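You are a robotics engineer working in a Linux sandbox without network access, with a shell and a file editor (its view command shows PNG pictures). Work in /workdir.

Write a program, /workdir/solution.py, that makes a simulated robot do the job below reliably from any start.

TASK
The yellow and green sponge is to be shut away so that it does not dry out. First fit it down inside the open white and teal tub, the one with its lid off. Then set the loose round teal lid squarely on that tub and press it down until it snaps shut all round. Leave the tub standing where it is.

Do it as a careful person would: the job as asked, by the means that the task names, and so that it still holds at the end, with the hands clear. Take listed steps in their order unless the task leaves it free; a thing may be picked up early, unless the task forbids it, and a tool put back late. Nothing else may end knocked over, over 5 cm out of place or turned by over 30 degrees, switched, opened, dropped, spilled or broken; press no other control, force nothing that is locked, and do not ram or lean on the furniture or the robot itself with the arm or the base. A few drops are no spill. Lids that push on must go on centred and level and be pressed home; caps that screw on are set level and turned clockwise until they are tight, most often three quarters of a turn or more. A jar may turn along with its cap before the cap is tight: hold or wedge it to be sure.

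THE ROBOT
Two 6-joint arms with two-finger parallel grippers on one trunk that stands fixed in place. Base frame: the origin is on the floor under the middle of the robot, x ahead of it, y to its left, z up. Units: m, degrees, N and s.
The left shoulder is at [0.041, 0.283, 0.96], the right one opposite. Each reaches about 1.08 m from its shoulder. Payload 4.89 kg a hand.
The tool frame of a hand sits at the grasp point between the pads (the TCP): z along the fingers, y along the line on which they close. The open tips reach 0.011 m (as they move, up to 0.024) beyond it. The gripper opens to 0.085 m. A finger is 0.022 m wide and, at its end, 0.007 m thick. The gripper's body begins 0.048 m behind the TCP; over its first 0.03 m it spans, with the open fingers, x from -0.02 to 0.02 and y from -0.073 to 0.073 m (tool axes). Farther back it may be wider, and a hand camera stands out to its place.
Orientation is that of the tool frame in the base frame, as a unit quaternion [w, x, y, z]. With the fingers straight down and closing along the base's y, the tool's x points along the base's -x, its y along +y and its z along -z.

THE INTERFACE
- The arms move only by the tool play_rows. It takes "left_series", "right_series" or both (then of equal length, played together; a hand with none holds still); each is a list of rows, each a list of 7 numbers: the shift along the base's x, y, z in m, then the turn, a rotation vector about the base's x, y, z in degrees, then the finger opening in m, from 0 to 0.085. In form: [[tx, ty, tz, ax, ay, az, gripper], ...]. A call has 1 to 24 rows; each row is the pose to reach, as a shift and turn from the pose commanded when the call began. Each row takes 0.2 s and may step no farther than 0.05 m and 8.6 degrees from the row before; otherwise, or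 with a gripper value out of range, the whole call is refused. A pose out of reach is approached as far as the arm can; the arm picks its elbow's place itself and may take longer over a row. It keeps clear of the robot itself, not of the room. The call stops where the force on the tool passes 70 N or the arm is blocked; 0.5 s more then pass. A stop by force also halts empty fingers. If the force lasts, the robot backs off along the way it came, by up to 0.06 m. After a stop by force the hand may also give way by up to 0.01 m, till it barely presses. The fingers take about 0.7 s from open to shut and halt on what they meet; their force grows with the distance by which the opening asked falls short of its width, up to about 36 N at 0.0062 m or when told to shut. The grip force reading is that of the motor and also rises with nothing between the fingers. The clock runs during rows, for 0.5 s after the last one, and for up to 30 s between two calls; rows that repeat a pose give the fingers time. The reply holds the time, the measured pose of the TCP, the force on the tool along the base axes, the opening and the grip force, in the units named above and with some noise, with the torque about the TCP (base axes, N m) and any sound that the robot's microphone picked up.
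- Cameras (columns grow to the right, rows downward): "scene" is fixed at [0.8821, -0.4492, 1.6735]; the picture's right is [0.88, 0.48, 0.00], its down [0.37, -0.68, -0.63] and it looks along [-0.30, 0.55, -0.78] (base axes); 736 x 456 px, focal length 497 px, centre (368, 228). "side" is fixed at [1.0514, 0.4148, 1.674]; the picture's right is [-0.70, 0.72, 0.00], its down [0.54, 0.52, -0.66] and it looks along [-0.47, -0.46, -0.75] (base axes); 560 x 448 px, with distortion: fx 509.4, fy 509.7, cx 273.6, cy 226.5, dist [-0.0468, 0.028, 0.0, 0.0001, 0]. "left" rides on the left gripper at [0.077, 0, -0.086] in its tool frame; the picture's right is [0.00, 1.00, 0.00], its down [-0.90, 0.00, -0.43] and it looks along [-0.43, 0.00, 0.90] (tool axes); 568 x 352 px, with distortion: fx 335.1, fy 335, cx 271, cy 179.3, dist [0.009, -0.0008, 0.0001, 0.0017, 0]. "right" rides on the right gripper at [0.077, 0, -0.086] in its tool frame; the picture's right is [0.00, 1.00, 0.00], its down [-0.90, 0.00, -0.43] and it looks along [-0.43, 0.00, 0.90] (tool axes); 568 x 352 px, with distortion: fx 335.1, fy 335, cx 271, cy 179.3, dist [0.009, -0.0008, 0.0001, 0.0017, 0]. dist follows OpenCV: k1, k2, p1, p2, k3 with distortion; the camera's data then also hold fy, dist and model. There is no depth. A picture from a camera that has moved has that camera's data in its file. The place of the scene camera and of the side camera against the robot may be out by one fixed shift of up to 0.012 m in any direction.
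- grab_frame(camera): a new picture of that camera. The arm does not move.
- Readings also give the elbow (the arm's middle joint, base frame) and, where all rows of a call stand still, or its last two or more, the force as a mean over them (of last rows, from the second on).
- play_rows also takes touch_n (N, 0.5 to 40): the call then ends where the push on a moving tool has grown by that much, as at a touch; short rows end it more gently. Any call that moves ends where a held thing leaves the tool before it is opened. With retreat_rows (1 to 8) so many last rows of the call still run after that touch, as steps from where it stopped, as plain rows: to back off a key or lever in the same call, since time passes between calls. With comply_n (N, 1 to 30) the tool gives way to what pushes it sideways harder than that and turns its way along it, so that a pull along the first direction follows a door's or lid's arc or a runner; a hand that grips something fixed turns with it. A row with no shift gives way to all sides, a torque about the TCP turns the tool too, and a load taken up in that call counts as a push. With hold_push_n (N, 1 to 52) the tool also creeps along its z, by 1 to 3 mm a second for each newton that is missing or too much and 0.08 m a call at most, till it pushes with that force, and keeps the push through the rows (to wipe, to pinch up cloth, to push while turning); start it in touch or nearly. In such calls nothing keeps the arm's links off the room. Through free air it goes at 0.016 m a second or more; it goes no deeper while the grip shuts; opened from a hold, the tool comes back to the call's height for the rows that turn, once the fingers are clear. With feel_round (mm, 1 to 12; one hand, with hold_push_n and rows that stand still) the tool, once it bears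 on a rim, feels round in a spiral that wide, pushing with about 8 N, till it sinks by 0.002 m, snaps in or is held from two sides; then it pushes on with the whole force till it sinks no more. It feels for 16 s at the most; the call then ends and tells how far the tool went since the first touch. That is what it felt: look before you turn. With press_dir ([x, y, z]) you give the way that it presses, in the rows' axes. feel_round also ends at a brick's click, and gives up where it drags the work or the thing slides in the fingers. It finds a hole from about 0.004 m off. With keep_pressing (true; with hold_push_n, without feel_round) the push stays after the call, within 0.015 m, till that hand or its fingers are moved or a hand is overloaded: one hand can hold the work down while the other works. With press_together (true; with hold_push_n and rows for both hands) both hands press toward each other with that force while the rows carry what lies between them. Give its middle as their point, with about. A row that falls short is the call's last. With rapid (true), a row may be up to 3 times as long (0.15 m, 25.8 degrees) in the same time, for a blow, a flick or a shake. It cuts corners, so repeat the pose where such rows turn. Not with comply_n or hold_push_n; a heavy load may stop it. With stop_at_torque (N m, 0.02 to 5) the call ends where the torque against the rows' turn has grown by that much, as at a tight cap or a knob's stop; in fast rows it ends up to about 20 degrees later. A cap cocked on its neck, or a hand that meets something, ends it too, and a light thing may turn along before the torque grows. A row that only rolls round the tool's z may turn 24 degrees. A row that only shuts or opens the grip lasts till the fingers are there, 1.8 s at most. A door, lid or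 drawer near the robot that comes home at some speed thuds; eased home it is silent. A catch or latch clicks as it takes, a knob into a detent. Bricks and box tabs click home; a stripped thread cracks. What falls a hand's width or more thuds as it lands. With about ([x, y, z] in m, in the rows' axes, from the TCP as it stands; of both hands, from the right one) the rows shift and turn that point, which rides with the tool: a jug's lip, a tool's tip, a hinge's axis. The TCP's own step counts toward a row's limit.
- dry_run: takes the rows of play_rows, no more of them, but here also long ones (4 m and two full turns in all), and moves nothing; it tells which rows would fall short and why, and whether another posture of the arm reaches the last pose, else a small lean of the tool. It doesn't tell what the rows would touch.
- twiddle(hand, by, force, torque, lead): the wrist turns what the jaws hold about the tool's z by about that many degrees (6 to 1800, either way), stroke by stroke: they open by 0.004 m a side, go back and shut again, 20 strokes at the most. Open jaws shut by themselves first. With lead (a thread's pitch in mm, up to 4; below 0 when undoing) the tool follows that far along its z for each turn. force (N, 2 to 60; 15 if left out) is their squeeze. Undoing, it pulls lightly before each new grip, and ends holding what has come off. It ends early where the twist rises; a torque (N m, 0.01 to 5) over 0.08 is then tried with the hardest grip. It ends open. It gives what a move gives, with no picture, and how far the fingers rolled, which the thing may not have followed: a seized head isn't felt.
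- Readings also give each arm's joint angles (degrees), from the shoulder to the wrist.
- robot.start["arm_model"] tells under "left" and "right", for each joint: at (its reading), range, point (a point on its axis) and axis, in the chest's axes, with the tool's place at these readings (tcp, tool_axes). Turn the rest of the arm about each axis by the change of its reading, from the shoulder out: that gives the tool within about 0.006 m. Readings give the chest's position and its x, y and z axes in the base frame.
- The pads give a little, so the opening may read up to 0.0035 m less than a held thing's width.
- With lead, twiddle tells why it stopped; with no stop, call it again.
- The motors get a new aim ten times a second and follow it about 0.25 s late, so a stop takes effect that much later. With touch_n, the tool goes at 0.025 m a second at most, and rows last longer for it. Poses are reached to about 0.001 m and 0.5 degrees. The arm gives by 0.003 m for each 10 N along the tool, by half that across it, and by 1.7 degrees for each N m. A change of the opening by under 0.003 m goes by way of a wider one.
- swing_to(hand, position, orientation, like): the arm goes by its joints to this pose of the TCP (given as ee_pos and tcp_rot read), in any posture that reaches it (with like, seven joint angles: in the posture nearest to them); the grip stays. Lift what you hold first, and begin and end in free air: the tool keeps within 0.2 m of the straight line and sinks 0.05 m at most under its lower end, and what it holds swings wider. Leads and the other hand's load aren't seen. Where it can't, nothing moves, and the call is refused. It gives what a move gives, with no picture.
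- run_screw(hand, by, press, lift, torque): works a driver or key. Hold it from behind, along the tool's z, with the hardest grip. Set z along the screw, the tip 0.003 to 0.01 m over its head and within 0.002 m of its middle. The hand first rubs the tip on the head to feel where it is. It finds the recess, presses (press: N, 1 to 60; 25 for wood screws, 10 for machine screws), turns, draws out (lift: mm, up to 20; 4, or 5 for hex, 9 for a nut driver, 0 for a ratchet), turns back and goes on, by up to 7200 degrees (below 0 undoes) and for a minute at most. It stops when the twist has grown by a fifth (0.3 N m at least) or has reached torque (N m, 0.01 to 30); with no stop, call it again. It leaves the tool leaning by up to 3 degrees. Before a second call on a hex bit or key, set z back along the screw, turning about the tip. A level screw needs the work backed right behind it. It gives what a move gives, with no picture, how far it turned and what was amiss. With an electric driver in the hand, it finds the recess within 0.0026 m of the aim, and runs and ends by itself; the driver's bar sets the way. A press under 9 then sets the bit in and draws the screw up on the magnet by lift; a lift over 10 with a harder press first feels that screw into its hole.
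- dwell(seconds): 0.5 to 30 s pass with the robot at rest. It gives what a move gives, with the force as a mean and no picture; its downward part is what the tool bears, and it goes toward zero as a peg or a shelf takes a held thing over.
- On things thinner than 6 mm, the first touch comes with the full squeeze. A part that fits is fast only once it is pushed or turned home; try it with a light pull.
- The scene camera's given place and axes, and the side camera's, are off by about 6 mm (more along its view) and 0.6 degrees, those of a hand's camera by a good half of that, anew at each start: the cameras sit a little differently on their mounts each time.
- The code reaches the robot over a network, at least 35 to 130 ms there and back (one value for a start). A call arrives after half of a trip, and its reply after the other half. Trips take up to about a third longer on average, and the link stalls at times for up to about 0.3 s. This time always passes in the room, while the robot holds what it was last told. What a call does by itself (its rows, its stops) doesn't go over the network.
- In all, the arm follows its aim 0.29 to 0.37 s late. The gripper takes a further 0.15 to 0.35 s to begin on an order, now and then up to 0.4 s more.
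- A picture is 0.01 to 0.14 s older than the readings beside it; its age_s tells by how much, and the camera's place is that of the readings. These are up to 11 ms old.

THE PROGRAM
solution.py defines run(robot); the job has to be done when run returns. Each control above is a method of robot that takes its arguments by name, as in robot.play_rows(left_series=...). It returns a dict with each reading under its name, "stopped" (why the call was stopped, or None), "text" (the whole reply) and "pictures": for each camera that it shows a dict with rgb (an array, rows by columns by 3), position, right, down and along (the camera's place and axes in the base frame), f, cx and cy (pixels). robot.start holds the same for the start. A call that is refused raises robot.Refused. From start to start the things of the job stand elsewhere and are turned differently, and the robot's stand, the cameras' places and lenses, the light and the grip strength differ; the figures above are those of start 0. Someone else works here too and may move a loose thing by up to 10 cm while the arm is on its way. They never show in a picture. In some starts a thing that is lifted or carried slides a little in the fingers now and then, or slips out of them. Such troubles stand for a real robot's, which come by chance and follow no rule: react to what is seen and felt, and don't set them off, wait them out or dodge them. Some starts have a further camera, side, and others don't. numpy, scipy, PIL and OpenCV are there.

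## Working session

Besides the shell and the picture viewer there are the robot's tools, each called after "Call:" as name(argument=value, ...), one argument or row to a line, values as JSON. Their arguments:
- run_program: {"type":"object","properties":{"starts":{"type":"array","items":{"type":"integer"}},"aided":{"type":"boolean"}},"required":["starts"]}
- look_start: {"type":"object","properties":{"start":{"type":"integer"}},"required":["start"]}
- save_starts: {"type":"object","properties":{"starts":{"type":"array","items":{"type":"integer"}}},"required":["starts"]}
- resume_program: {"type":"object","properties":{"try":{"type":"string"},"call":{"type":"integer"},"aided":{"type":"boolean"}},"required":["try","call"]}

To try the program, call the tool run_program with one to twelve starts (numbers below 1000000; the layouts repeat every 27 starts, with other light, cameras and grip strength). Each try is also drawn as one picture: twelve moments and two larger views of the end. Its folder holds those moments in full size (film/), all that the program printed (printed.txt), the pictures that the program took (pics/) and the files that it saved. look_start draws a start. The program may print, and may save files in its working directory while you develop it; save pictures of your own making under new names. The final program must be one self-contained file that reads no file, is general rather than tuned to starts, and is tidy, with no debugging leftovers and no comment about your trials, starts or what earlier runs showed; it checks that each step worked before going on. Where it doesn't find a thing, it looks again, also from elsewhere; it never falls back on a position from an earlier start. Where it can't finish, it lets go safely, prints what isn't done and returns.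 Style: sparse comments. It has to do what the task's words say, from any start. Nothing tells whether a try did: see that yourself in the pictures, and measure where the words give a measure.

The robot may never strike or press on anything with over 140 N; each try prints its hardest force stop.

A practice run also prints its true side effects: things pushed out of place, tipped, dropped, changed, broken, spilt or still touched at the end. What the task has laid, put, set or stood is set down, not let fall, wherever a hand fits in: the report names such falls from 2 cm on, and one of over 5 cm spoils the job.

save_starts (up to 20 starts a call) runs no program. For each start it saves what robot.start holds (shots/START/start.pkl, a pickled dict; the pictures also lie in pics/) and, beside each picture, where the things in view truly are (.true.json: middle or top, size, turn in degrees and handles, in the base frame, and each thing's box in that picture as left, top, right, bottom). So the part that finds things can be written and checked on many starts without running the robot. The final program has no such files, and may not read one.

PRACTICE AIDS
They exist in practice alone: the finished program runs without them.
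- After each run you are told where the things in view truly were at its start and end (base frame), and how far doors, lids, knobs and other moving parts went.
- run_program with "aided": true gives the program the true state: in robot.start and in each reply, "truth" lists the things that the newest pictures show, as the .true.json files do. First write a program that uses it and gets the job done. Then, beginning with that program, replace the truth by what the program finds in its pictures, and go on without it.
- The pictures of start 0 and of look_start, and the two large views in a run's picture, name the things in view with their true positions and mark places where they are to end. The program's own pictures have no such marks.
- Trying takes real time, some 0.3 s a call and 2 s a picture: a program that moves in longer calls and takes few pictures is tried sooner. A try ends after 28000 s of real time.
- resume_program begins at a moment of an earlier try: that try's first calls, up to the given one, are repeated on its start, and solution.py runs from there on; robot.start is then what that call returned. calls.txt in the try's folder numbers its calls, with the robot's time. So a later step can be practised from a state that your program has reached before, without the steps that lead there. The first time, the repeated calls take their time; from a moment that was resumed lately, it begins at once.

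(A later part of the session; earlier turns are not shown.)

Call:
run_program(
  starts=[27,28,29,30,31,32,33,34],
  aided=true,
)

```text
start 27: the program ran to its end; ended at 303 s after 153 calls; force stops 0; side effects: powder tub1/cap on the floor; picture: runs/020_start27/film.png
truly, at the start (base frame, m): sponge middle [0.868, -0.094, 0.874]; stain powder tub middle [0.735, 0.004, 0.921], turned 56.0 degrees
truly, at the end (base frame, m): sponge middle [0.728, -0.002, 0.91]; stain powder tub middle [0.733, 0.004, 0.921], turned 57.0 degrees
truly, parts that move: top drawer slides from 0 (shut) to 440 (open) mm: 0 at the start, 0 to 0 on the way, 0 at the end; second drawer slides from 0 (shut) to 440 (open) mm: 0 at the start, 0 to 0 on the way, 0 at the end; right cupboard door turns from 0 (shut) to 95 (open) degrees: 0 at the start, 0 to 0 on the way, 0 at the end
fault lid_high
Not done: the lid is not snapped shut (the lid was not found).

start 28: the program ran to its end; ended at 328 s after 142 calls; force stops 0; side effects: powder tub1 was pushed out of place; picture: runs/020_start28/film.png
truly, at the start (base frame, m): sponge middle [0.896, -0.232, 0.874]; stain powder tub middle [0.863, -0.033, 0.921], turned -112.0 degrees
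truly, at the end (base frame, m): sponge middle [0.987, -0.254, 0.91]; stain powder tub middle [0.983, -0.245, 0.921], turned -32.0 degrees; lid middle [0.696, 0.125, 0.863], turned -112.0 degrees
truly, parts that move: top drawer slides from 0 (shut) to 440 (open) mm: 0 at the start, 0 to 0 on the way, 0 at the end; second drawer slides from 0 (shut) to 440 (open) mm: 0 at the start, 0 to 0 on the way, 0 at the end; right cupboard door turns from 0 (shut) to 95 (open) degrees: 0 at the start, 0 to 0 on the way, 0 at the end
fault lid_low
Not done: the lid is not snapped shut (the tub is out of reach for the lid).

start 29: the program ran to its end; ended at 352 s after 152 calls; force stops 0; side effects: none; picture: runs/020_start29/film.png
truly, at the start (base frame, m): sponge middle [0.963, -0.112, 0.874]; stain powder tub middle [0.928, 0.112, 0.921], turned -8.0 degrees
truly, at the end (base frame, m): sponge middle [0.936, 0.115, 0.909]; stain powder tub middle [0.928, 0.111, 0.921], turned -7.0 degrees
truly, parts that move: top drawer slides from 0 (shut) to 440 (open) mm: 0 at the start, 0 to 0 on the way, 0 at the end; second drawer slides from 0 (shut) to 440 (open) mm: 0 at the start, 0 to 0 on the way, 0 at the end; right cupboard door turns from 0 (shut) to 95 (open) degrees: 0 at the start, 0 to 0 on the way, 0 at the end
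fault lid_near
The sponge is in the tub and the lid has snapped shut.

start 30: the program ran to its end; ended at 365 s after 176 calls; force stops 0; side effects: powder tub1/cap on the floor; picture: runs/020_start30/film.png
truly, at the start (base frame, m): sponge middle [0.821, -0.33, 0.874]; stain powder tub middle [0.894, -0.056, 0.921], turned -81.0 degrees
truly, at the end (base frame, m): sponge middle [0.884, -0.058, 0.909]; stain powder tub middle [0.892, -0.057, 0.921], turned -79.0 degrees
truly, parts that move: top drawer slides from 0 (shut) to 440 (open) mm: 0 at the start, 0 to 0 on the way, 0 at the end; second drawer slides from 0 (shut) to 440 (open) mm: 0 at the start, 0 to 0 on the way, 0 at the end; right cupboard door turns from 0 (shut) to 95 (open) degrees: 0 at the start, 0 to 0 on the way, 0 at the end
fault lid_high
Not done: the lid is not snapped shut (the lid was not found).

start 31: the program ran to its end; ended at 337 s after 150 calls; force stops 0; side effects: none; picture: runs/020_start31/film.png
truly, at the start (base frame, m): sponge middle [0.924, -0.208, 0.874]; stain powder tub middle [0.87, -0.04, 0.921], turned 2.0 degrees
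truly, at the end (base frame, m): sponge middle [0.863, -0.054, 0.909]; stain powder tub middle [0.872, -0.049, 0.921], turned 27.0 degrees
truly, parts that move: top drawer slides from 0 (shut) to 440 (open) mm: 0 at the start, 0 to 0 on the way, 0 at the end; second drawer slides from 0 (shut) to 440 (open) mm: 0 at the start, 0 to 0 on the way, 0 at the end; right cupboard door turns from 0 (shut) to 95 (open) degrees: 0 at the start, 0 to 0 on the way, 0 at the end
fault lid_rim
The sponge is in the tub and the lid has snapped shut.

start 32: the program ran to its end; ended at 275 s after 119 calls; force stops 0; side effects: powder tub1 was pushed out of place; picture: runs/020_start32/film.png
truly, at the start (base frame, m): sponge middle [0.763, -0.29, 0.874]; stain powder tub middle [0.82, 0.023, 0.921], turned 57.0 degrees
truly, at the end (base frame, m): sponge middle [0.96, -0.257, 0.909]; stain powder tub middle [0.956, -0.247, 0.921], turned 174.0 degrees; lid middle [0.714, 0.194, 0.863], turned -97.0 degrees; right cupboard door middle [0.729, 0.193, 0.475], turned to 0.0 degrees (shut 0.0, open 95.0); brown wax tin middle [1.02, 0.07, 0.869], turned -90.0 degrees; brown wax tin's lid middle [1.02, 0.07, 0.878], turned -90.0 degrees
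truly, parts that move: top drawer slides from 0 (shut) to 440 (open) mm: 0 at the start, 0 to 0 on the way, 0 at the end; right cupboard door turns from 0 (shut) to 95 (open) degrees: 0 at the start, 0 to 0 on the way, 0 at the end
fault lid_low
The left hand could not be cleared: the left arm found no free way
The left hand could not be cleared: the left arm found no free way
Not done: the lid is not snapped shut (the left arm found no free way).

start 33: the program ran to its end; ended at 202 s after 93 calls; force stops 0; side effects: powder tub1/cap is still touched; picture: runs/020_start33/film.png
truly, at the start (base frame, m): sponge middle [0.813, -0.227, 0.874]; stain powder tub middle [0.886, -0.095, 0.921], turned -107.0 degrees
truly, at the end (base frame, m): sponge middle [0.877, -0.103, 0.909]; stain powder tub middle [0.885, -0.096, 0.921], turned -106.0 degrees; lid middle [0.525, 0.361, 1.138], turned -90.0 degrees
truly, parts that move: top drawer slides from 0 (shut) to 440 (open) mm: 0 at the start, 0 to 0 on the way, 0 at the end; second drawer slides from 0 (shut) to 440 (open) mm: 0 at the start, 0 to 0 on the way, 0 at the end; right cupboard door turns from 0 (shut) to 95 (open) degrees: 0 at the start, 0 to 0 on the way, 0 at the end
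fault lid_low
Not done: the lid is not snapped shut (it found no way there; nothing moved).

start 34: the program ran to its end; ended at 341 s after 152 calls; force stops 0; side effects: none; picture: runs/020_start34/film.png
truly, at the start (base frame, m): sponge middle [0.909, -0.138, 0.874]; stain powder tub middle [0.776, 0.083, 0.921], turned -43.0 degrees
truly, at the end (base frame, m): sponge middle [0.763, 0.072, 0.909]; stain powder tub middle [0.774, 0.081, 0.921], turned -44.0 degrees; lid middle [0.774, 0.081, 0.982], turned -62.0 degrees
truly, parts that move: top drawer slides from 0 (shut) to 440 (open) mm: 0 at the start, 0 to 0 on the way, 0 at the end; right cupboard door turns from 0 (shut) to 95 (open) degrees: 0 at the start, 0 to 0 on the way, 0 at the end
fault lid_near
The sponge is in the tub and the lid has snapped shut.
```

```bash
cd /workdir && ls && wc -l src/* && cat src/0_head.py src/1_see.py
```

```text
dev
pics
runs
shots
solution.py
src
start0
   95 src/0_head.py
  302 src/1_see.py
  187 src/2_arm.py
  326 src/3_plan.py
  511 src/4_job.py
   32 src/dev_log.py
 1453 total
"""Stand the sponge on end in the tub, then lay the lid on the tub and snap it shut.

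The lid is wider than the gripper, so it is slid over the worktop's edge and pinched there.
"""
import itertools

import cv2
import numpy as np
from scipy.ndimage import map_coordinates
from scipy.optimize import least_squares, minimize
from scipy.spatial.transform import Rotation

# Sizes of the things and of the gripper, in metres.
TUB_R, TUB_H = 0.052, 0.125
LID_R, LID_H = 0.0543, 0.0096
LABEL_R, LABEL_Z = 0.039, 0.0038
SPONGE = np.array([0.094, 0.064, 0.031])
RIM_INNER, RIM_OUTER = 0.0505, 0.052
OPEN, PAD_HALF = 0.085, 0.011

# The lid is drawn till its middle is LID_INSIDE behind the edge, pinched PINCH deep and carried CARRY above the rim.
LID_INSIDE, PINCH, CARRY = 0.019, 0.019, 0.05
PULL_OPENING, NUDGE_OPENING = 0.05, 0.06

HANDS = ('left', 'right')
OTHER = {'left': 'right', 'right': 'left'}
UP = np.array([0.0, 0.0, 1.0])
DOWN = np.diag([-1.0, 1.0, -1.0])


class Trouble(Exception):
    """A step did not work out."""


# ---------------------------------------------------------------- geometry

def turn(axis, deg):
    return cv2.Rodrigues(np.asarray(axis, float) * np.radians(deg))[0]


def heading(deg):
    return np.array([np.cos(np.radians(deg)), np.sin(np.radians(deg)), 0.0])


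def bearing(v):
    return float(np.degrees(np.arctan2(v[1], v[0])))


def wrap(deg):
    return (deg + 180.0) % 360.0 - 180.0


def flat(v):
    return np.array([v[0], v[1], 0.0])


def norm(v):
    return float(np.linalg.norm(v))


def unit(v):
    return v / max(norm(v), 1e-9)


def slant(v):
    """The angle between a direction and the vertical."""
    return float(np.degrees(np.arccos(np.clip(unit(v)[2], -1, 1))))


def rotvec(R):
    return Rotation.from_matrix(R).as_rotvec(degrees=True)


def leaning(toward, tilt, roll=0.0):
    """Fingers down, tipped toward a bearing; with no roll the camera is on the lower side."""
    return turn(UP, toward) @ turn([0, 1, 0], -tilt) @ turn(UP, roll) @ DOWN


def level(toward, side=1):
    """Fingers level and closing vertically; the camera is on the left for side 1."""
    z, x = heading(toward), side * heading(toward + 90)
    return np.c_[x, np.cross(z, x), z]


def tip_reach(opening):
    """How far the fingertips stand out beyond the TCP."""
    return float(np.interp(opening, [0, 0.02, 0.04, 0.055, 0.07, OPEN],
                           [0.0238, 0.0235, 0.0221, 0.0199, 0.0163, 0.011]))


def tcp_for_tips(point, R, opening):
    """The TCP that puts the lowest edge of the fingertips at a point."""
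    low = -np.sign(R[2, 0]) * PAD_HALF if abs(R[2, 0]) > 0.02 else 0.0
    return point - R @ [low, 0, tip_reach(opening)]


# ---------------------------------------------------------------- seeing

CAMERA_AT = np.array([0.077, 0.0, -0.086])
CAMERA_ALONG = np.array([-0.43, 0.0, 0.903])
CELL = 0.003
GRID_X, GRID_Y = np.meshgrid(np.arange(0.45, 1.25, CELL), np.arange(-0.75, 0.7, CELL), indexing='ij')


class View:
    """One picture with its camera and colour maps."""

    def __init__(self, picture):
        self.position = np.array(picture['position'], float)
        self.axes = np.array([picture[k] for k in ('right', 'down', 'along')], float)
        self.focal = np.array([picture['f'], picture.get('fy', picture['f'])])
        self.centre = np.array([picture['cx'], picture['cy']])
        self.dist = np.array(picture.get('dist', np.zeros(5)), float)
        rgb = np.asarray(picture['rgb'], np.float32)
        usable = (rgb.max(2) < 245) & (rgb.min(2) > 35) & (rgb.min(2) > 0.6 * rgb.max(2))
        if usable.any():
            rgb = rgb / np.median(rgb[usable] / rgb[usable][:, 1:2], axis=0)
        r, g, b = cv2.GaussianBlur(rgb, (0, 0), 0.7).transpose(2, 0, 1)
        self.grey = np.log(rgb.mean(2) + 10)
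        self.red = np.log(rgb[..., 0] + 20)
        self.teal = np.clip((np.minimum(g, b) - r - 1.2 * np.abs(g - b)) / (g + 12), 0, 1)
        self.green = (g - np.maximum(r, b)) / (g + 12)
        self.yellow = (np.minimum(r, g) - b - np.abs(r - g)) / (g + 12)
        self.clear = np.ones(g.shape, np.float32)

    def project(self, points):
        q = (np.asarray(points) - self.position) @ self.axes.T
        depth = np.maximum(q[..., 2], 1e-3)
        x, y = np.clip(q[..., 0] / depth, -2, 2), np.clip(q[..., 1] / depth, -2, 2)
        k1, k2, p1, p2, k3 = self.dist
        r2 = x * x + y * y
        k = 1 + r2 * (k1 + r2 * (k2 + r2 * k3))
        xy = np.stack([x * k + 2 * p1 * x * y + p2 * (r2 + 2 * x * x),
                       y * k + 2 * p2 * x * y + p1 * (r2 + 2 * y * y)], -1)
        return np.where(q[..., 2:] > 1e-3, xy * self.focal + self.centre, -1e4)

    def sample(self, image, uv):
        return map_coordinates(image, np.moveaxis(uv, -1, 0)[::-1], order=1)

    def from_above(self, images, z):
        """The images and the valid area, laid onto the level z of the worktop grid."""
        uv = self.project(np.stack([GRID_X, GRID_Y, np.full_like(GRID_X, z)], -1)).astype(np.float32)
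        laid = [cv2.remap(im, uv, None, cv2.INTER_LINEAR) for im in [*images, self.clear]]
        valid = cv2.erode((laid[-1] > 0.99).astype(np.float32), np.ones((5, 5)))
        return [im * valid for im in laid[:-1]] + [valid]

    def hide_fingers(self, p, R, opening):
        h, tip = opening / 2, tip_reach(opening) + 0.001
        for s in (1, -1):
            corners = [(x, s * y, z) for x in (-0.013, 0.014) for y, z in
                       ((h - 0.001, tip), (h + 0.012, tip), (h - 0.001, -0.05), (h + 0.018, -0.02), (h + 0.06, -0.05))]
            self.hide(p + np.array(corners) @ R.T)

    def hide(self, points):
        cv2.fillConvexPoly(self.clear, cv2.convexHull(self.project(points).astype(np.int32)), 0)


def camera_offset(view, p, R):
    """The hand camera's true place less its given one (tool axes), from the edges of the open fingers."""
    h, tip, root = OPEN / 2, tip_reach(OPEN), -0.0265
    edges = []
    for s in (1, -1):
        # Each edge: its two ends, and the side on which the picture is brighter.
        edges += [((0.011, s * (h + 0.0013), tip - 0.004), (0.011, s * (h + 0.0013), root + 0.003), (0, s, 0)),
                  ((0.011, s * (h + 0.0065), tip - 0.012), (0.011, s * (h + 0.0065), root + 0.003), (0, -s, 0)),
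                  ((0.008, s * h, tip), (-0.008, s * h, tip), (0, 0, 1)),
                  ((-0.011, s * h, tip - 0.004), (-0.011, s * h, tip - 0.022), (0, -s, 0)),
                  ((0.011, s * (h + 0.0023), root), (0.011, s * (h + 0.0055), root), (0, 0, 1))]
    a, b, bright = np.repeat(np.array(edges), 10, axis=0).transpose(1, 0, 2) @ R.T
    points = p + a + (b - a) * np.tile(np.linspace(0, 1, 10), len(edges))[:, None]
    uv = view.project(points)
    normal = (view.project(points + 0.01 * (b - a)) - uv)[:, ::-1] * [1, -1]
    normal *= np.sign(((view.project(points + 0.001 * bright) - uv) * normal).sum(1))[:, None]
    normal /= np.linalg.norm(normal, axis=1)[:, None]
    best = np.zeros(3)
    for count, step, blur in ((9, 0.0015, 2.0), (3, 0.0006, 2.0), (3, 0.0003, 0.8), (3, 0.0001, 0.8)):
        smooth = cv2.GaussianBlur(view.grey, (0, 0), blur)
        tries = best + step * np.array(list(itertools.product(range(-count, count + 1), repeat=3)))
        uv = view.project(points - (tries @ R.T)[:, None])
        slope = (view.sample(smooth, uv + 0.5 * normal) - view.sample(smooth, uv - 0.5 * normal)) * blur
        score = np.tanh(slope / 0.2).mean(1)
        best = tries[score.argmax()]
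    return best, float(score.max())


def ring(inner, outer):
    n = int(outer / CELL) + 1
    x, y = np.mgrid[-n:n + 1, -n:n + 1] * CELL
    r = np.hypot(x, y)
    weight = np.clip(np.minimum(r - inner, outer - r) / CELL + 0.5, 0, 1)
    return (weight / weight.sum()).astype(np.float32), np.arctan2(y, x).astype(np.float32)


def agree(scores):
    """The sum of the views' score maps, allowing for their cameras being a little off."""
    return sum(cv2.GaussianBlur(cv2.dilate(s, np.ones((5, 5))), (0, 0), 1.5) + 0.2 * s for s in scores)


def peaks(score, z, count=3):
    score, found = score.copy(), []
    for _ in range(count):
        i = np.unravel_index(score.argmax(), score.shape)
        found.append((float(score[i]), np.array([GRID_X[i], GRID_Y[i], z])))
        score[np.hypot(GRID_X - GRID_X[i], GRID_Y - GRID_Y[i]) < 0.05] = -np.inf
    return found


def spot_lid(views, z):
    """Likely places, with scores, of a teal ring of the lid's size at the level z."""
    scores = []
    for view in views:
        teal = view.from_above([np.minimum(view.teal / 0.25, 1)], z)[0]
        scores.append(cv2.filter2D(teal, -1, ring(0.04, 0.055)[0]) - cv2.filter2D(teal, -1, ring(0.063, 0.075)[0]))
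    return peaks(agree(scores), z)


def spot_tub(views, z):
    """Likely places, with scores, of a colourless round rim of the tub's size at the level z."""
    weight, angle = ring(TUB_R - 0.0035, TUB_R + 0.0015)
    scores = []
    for view in views:
        grey, teal, valid = view.from_above([view.grey, np.minimum(view.teal / 0.25, 1)], z)
        inner = cv2.erode(valid, np.ones((3, 3)))
        gx, gy = cv2.Sobel(grey, -1, 0, 1) / 8 * inner, cv2.Sobel(grey, -1, 1, 0) / 8 * inner
        power = gx * gx + gy * gy + 0.03 ** 2
        scores.append(cv2.filter2D((gx * gx - gy * gy) / power, -1, weight * np.cos(2 * angle))
                      + cv2.filter2D(2 * gx * gy / power, -1, weight * np.sin(2 * angle))
                      - cv2.filter2D(teal, -1, ring(0, TUB_R)[0]))
    return peaks(agree(scores), z)


def spot_sponge(views, z):
    """Likely places, with scores, of a green and yellow patch of the sponge's size."""
    scores = []
    for view in views:
        mask = view.from_above([sponge_colours(view).max(0)], z)[0]
        scores.append(cv2.filter2D(mask, -1, ring(0, 0.035)[0]) - cv2.filter2D(mask, -1, ring(0.08, 0.1)[0]))
    return peaks(agree(scores), z)


def spot_edge(views, z, behind):
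    """The worktop's front edge, as a point and the direction into the worktop: the first long line before a thing."""
    back, aside = np.meshgrid(np.arange(0.0, 0.4, 0.002), np.arange(-0.5, 0.3, 0.01), indexing='ij')

    def lines(angle):
        points = np.r_[behind[:2], z] - back[..., None] * heading(angle) + aside[..., None] * heading(angle + 90)
        total = 0
        for view in views:
            uv = view.project(points)
            grey, valid = view.sample(view.grey, uv), view.sample(view.clear, uv) > 0.99
            step = np.tanh((grey[2:] - grey[:-2]) / 0.12) * (valid[2:] & valid[:-2])
            line = np.abs(step.mean(1)).astype(np.float32)[:, None] ** 2
            total = total + cv2.dilate(line, np.ones((7, 1))) + 0.5 * line
        return total.ravel()

    angle = max(np.arange(-20, 20.1, 0.5), key=lambda a: lines(a).mean())
    strength = lines(angle)
    first = np.argmax(strength > 0.25 * strength.max())
    at = first + strength[first:first + 8].argmax()
    return np.r_[behind[:2], z] - back[at + 1, 0] * heading(angle), heading(angle)


def circle(centre, radius, R=np.eye(3), count=72):
    a = np.linspace(0, 2 * np.pi, count, endpoint=False)
    return centre + (np.c_[np.cos(a), np.sin(a), 0 * a] * np.reshape(radius, (-1, 1))) @ R.T


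def hidden_share(eye, points, balls):
    """The share of the points that the balls hide from an eye."""
    rays, centres = (points - eye)[:, None], balls[:, :3] - eye
    t = np.clip((rays * centres).sum(2) / (rays * rays).sum(2), 0, 1)
    return float((np.linalg.norm(rays * t[..., None] - centres, axis=2) < balls[:, 3]).any(1).mean())


def fit_outlines(view, outlines, x0, spread, searches):
    """Fit closed outlines to picture edges. outlines(x) lists (points, image, sign of the outward step, least step).

    Returns the parameters and, for each outline, the share of it that lies on an edge.
    """
    x = np.array(x0, float)
    for search in searches:
        offsets = np.arange(-search - 1, search + 1.01, 0.5)
        marks, normals, strong = [], [], []
        for points, image, sign, least in outlines(x):
            uv = view.project(points)
            normal = (np.roll(uv, -1, 0) - np.roll(uv, 1, 0))[:, ::-1] * [1, -1]
            normal *= np.sign(((uv - uv.mean(0)) * normal).sum()) / (np.linalg.norm(normal, axis=1)[:, None] + 1e-9)
            across = uv[:, None] + offsets[:, None] * normal[:, None]
            along = normal[:, None, ::-1] * [1, -1]
            profile = sum(view.sample(image, across + k * along) for k in (-1.2, 0, 1.2)) / 3
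            seen = view.sample(view.clear, across) > 0.99
            step = (profile[:, 4:] - profile[:, :-4]) * (seen[:, 4:] & seen[:, :-4])
            step = np.maximum(step * sign, 0) if sign else np.abs(step)
            at = offsets[2:-2]
            top = (step * (1 - 0.5 * (at / search) ** 2)).argmax(1)
            near = step ** 2 * (np.abs(at - at[top][:, None]) <= 1.01) + 1e-12
            marks.append(uv + normal * ((near * at).sum(1) / near.sum(1))[:, None])
            normals.append(normal)
            strong.append(step[np.arange(len(top)), top] > least)
        marks, normals, strong = np.vstack(marks), np.vstack(normals), np.concatenate(strong)

        def misses(x):
            miss = ((view.project(np.vstack([o[0] for o in outlines(x)])) - marks) * normals).sum(1) * strong
            soft = max(search / 6, 0.5)
            return np.r_[np.sign(miss) * soft * np.sqrt(np.log1p((miss / soft) ** 2)), 4 * (x - x0) / spread]

        x = least_squares(misses, x, x_scale=spread, max_nfev=20).x
    hits = strong & (np.abs(misses(x)[:len(strong)]) < 0.7)
    return x, hits.reshape(len(outlines(x)), -1).mean(1)


def fit_rim(view, guess, z_spread=0.004):
    """The middle of the tub's rim, and the share of the rim that was seen."""
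    toward = circle(0, 1.0) @ flat(view.position - guess)
    radius = np.where(toward > TUB_R, RIM_INNER, RIM_OUTER)
    fits = [fit_outlines(view, lambda x: [(circle(x, radius), view.grey, 0, 0.04)], guess + [dx, dy, 0],
                         np.array([0.05, 0.05, z_spread]), (10, 5, 2.5, 2.5))
            for dx, dy in ((0, 0), (0.007, 0), (-0.007, 0), (0, 0.007), (0, -0.007))]
    x, share = max(fits, key=lambda f: f[1][0])
    return x, float(share[0])


def fit_lid(view, guess, z_spread, tilt_spread, lean=(0, 0)):
    """The lid's middle and its normal, and the shares of its outline and of its label's that were seen."""
    near = (circle(0, 1.0) @ flat(view.position - guess) > LID_R)[:, None]
    size = int(0.0025 * view.focal[0] / norm(guess - view.position)) // 2 * 2 + 3
    label = cv2.morphologyEx(view.red, cv2.MORPH_CLOSE, cv2.getStructuringElement(cv2.MORPH_ELLIPSE, (size, size)))

    def outlines(x):
        R = turn([x[3], x[4], 0], 1)
        outer = circle(x[:3], LID_R, R) + R[:, 2] * np.where(near, -1, 1) * (LID_H / 2 - 0.0005)
        return [(outer, view.teal, -1, 0.04), (circle(x[:3] + R[:, 2] * LABEL_Z, LABEL_R, R), label, -1, 0.12)]

    x, shares = fit_outlines(view, outlines, np.r_[guess, lean],
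                             np.array([0.05, 0.05, z_spread, tilt_spread, tilt_spread]), (18, 12, 6, 3, 2.5))
    return x[:3], turn([x[3], x[4], 0], 1)[:, 2], shares


def sponge_colours(view):
    green = np.clip((view.green - 0.1) / 0.08, 0, 1)
    return np.array([green, np.clip((view.yellow - 0.24) / 0.08, 0, 1) * (1 - green)])


def sponge_at_mouth(view, rim):
    """The areas of sponge seen within the tub's mouth and round about it, in square metres."""
    x, y = np.mgrid[-0.09:0.09:0.001, -0.09:0.09:0.001]
    uv = view.project(rim + np.stack([x, y, 0 * x], -1))
    seen = view.sample(sponge_colours(view).max(0) * view.clear, uv) > 0.5
    return [float((seen & part).sum() * 1e-6) for part in (np.hypot(x, y) < TUB_R - 0.004, np.hypot(x, y) > TUB_R + 0.004)]


def sponge_layers():
    """Corner points of the green and of the yellow layer."""
    x, y, z = SPONGE / 2
    outline = [(sx * (x - a), sy * (y - b)) for sx in (1, -1) for sy in (1, -1) for a, b in ((0, 0.006), (0.006, 0))]
    return [np.array([(*o, h) for o in outline for h in heights]) for heights in ((z - 0.007, z), (-z, z - 0.007))]


def fit_sponge(view, guess, table):
    """The resting sponge's middle and axes, and how well its shape explains the colours."""
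    corner = view.project(guess)
    half = int(0.1 * view.focal[0] / norm(guess - view.position))
    scale = min(1.0, 70 / half)
    crop = np.array([[scale, 0, scale * (half - corner[0])], [0, scale, scale * (half - corner[1])]])
    size = (int(2 * half * scale),) * 2
    green, yellow, clear = [cv2.warpAffine(im, crop, size) for im in (*sponge_colours(view), view.clear)]
    green, yellow, layers = green * clear, yellow * clear, sponge_layers()

    def placed(x, rest):
        frame = turn(UP, 1000 * x[2]) @ rest
        return np.array([x[0], x[1], table + np.abs(frame[2]) @ SPONGE / 2]), frame

    def mismatch(x, rest):
        centre, frame = placed(x, rest)
        drawn = np.zeros((2, *size), np.uint8)
        front = int((view.position - centre) @ frame[:, 2] < layers[0][0, 2])
        for i in (0, 1):
            uv = view.project(centre + layers[i] @ frame.T) * scale + crop[:, 2]
            cv2.fillConvexPoly(drawn[i], cv2.convexHull((uv * 16).astype(np.int32)), 255, cv2.LINE_AA, 4)
        drawn = drawn.astype(np.float32) / 255 * clear
        drawn[1 - front] *= 1 - drawn[front]
        common = (drawn[0] * green + drawn[1] * yellow).sum()
        return 1 - common / (drawn.sum() + green.sum() + yellow.sum() - common + 1e-6)

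    fits = []
    for rest, span in ((np.eye(3), 180), (turn([1, 0, 0], 180), 180), (turn([1, 0, 0], 90), 360), (turn([0, 1, 0], 90), 360)):
        x = min((np.r_[guess[:2], yaw / 1000] for yaw in range(0, span, 15)), key=lambda x: mismatch(x, rest))
        for step in (0.012, 0.004):
            fit = minimize(mismatch, x, args=(rest,), method='Nelder-Mead', options=dict(
                initial_simplex=x + step * np.r_[np.zeros((1, 3)), np.eye(3)], xatol=2e-4, fatol=1e-3))
            x = fit.x
        fits.append((1 - fit.fun, *placed(x, rest)))
        if fits[-1][0] > 0.85:
            break
    match, centre, frame = max(fits, key=lambda f: f[0])
    return centre, frame, float(match)
```

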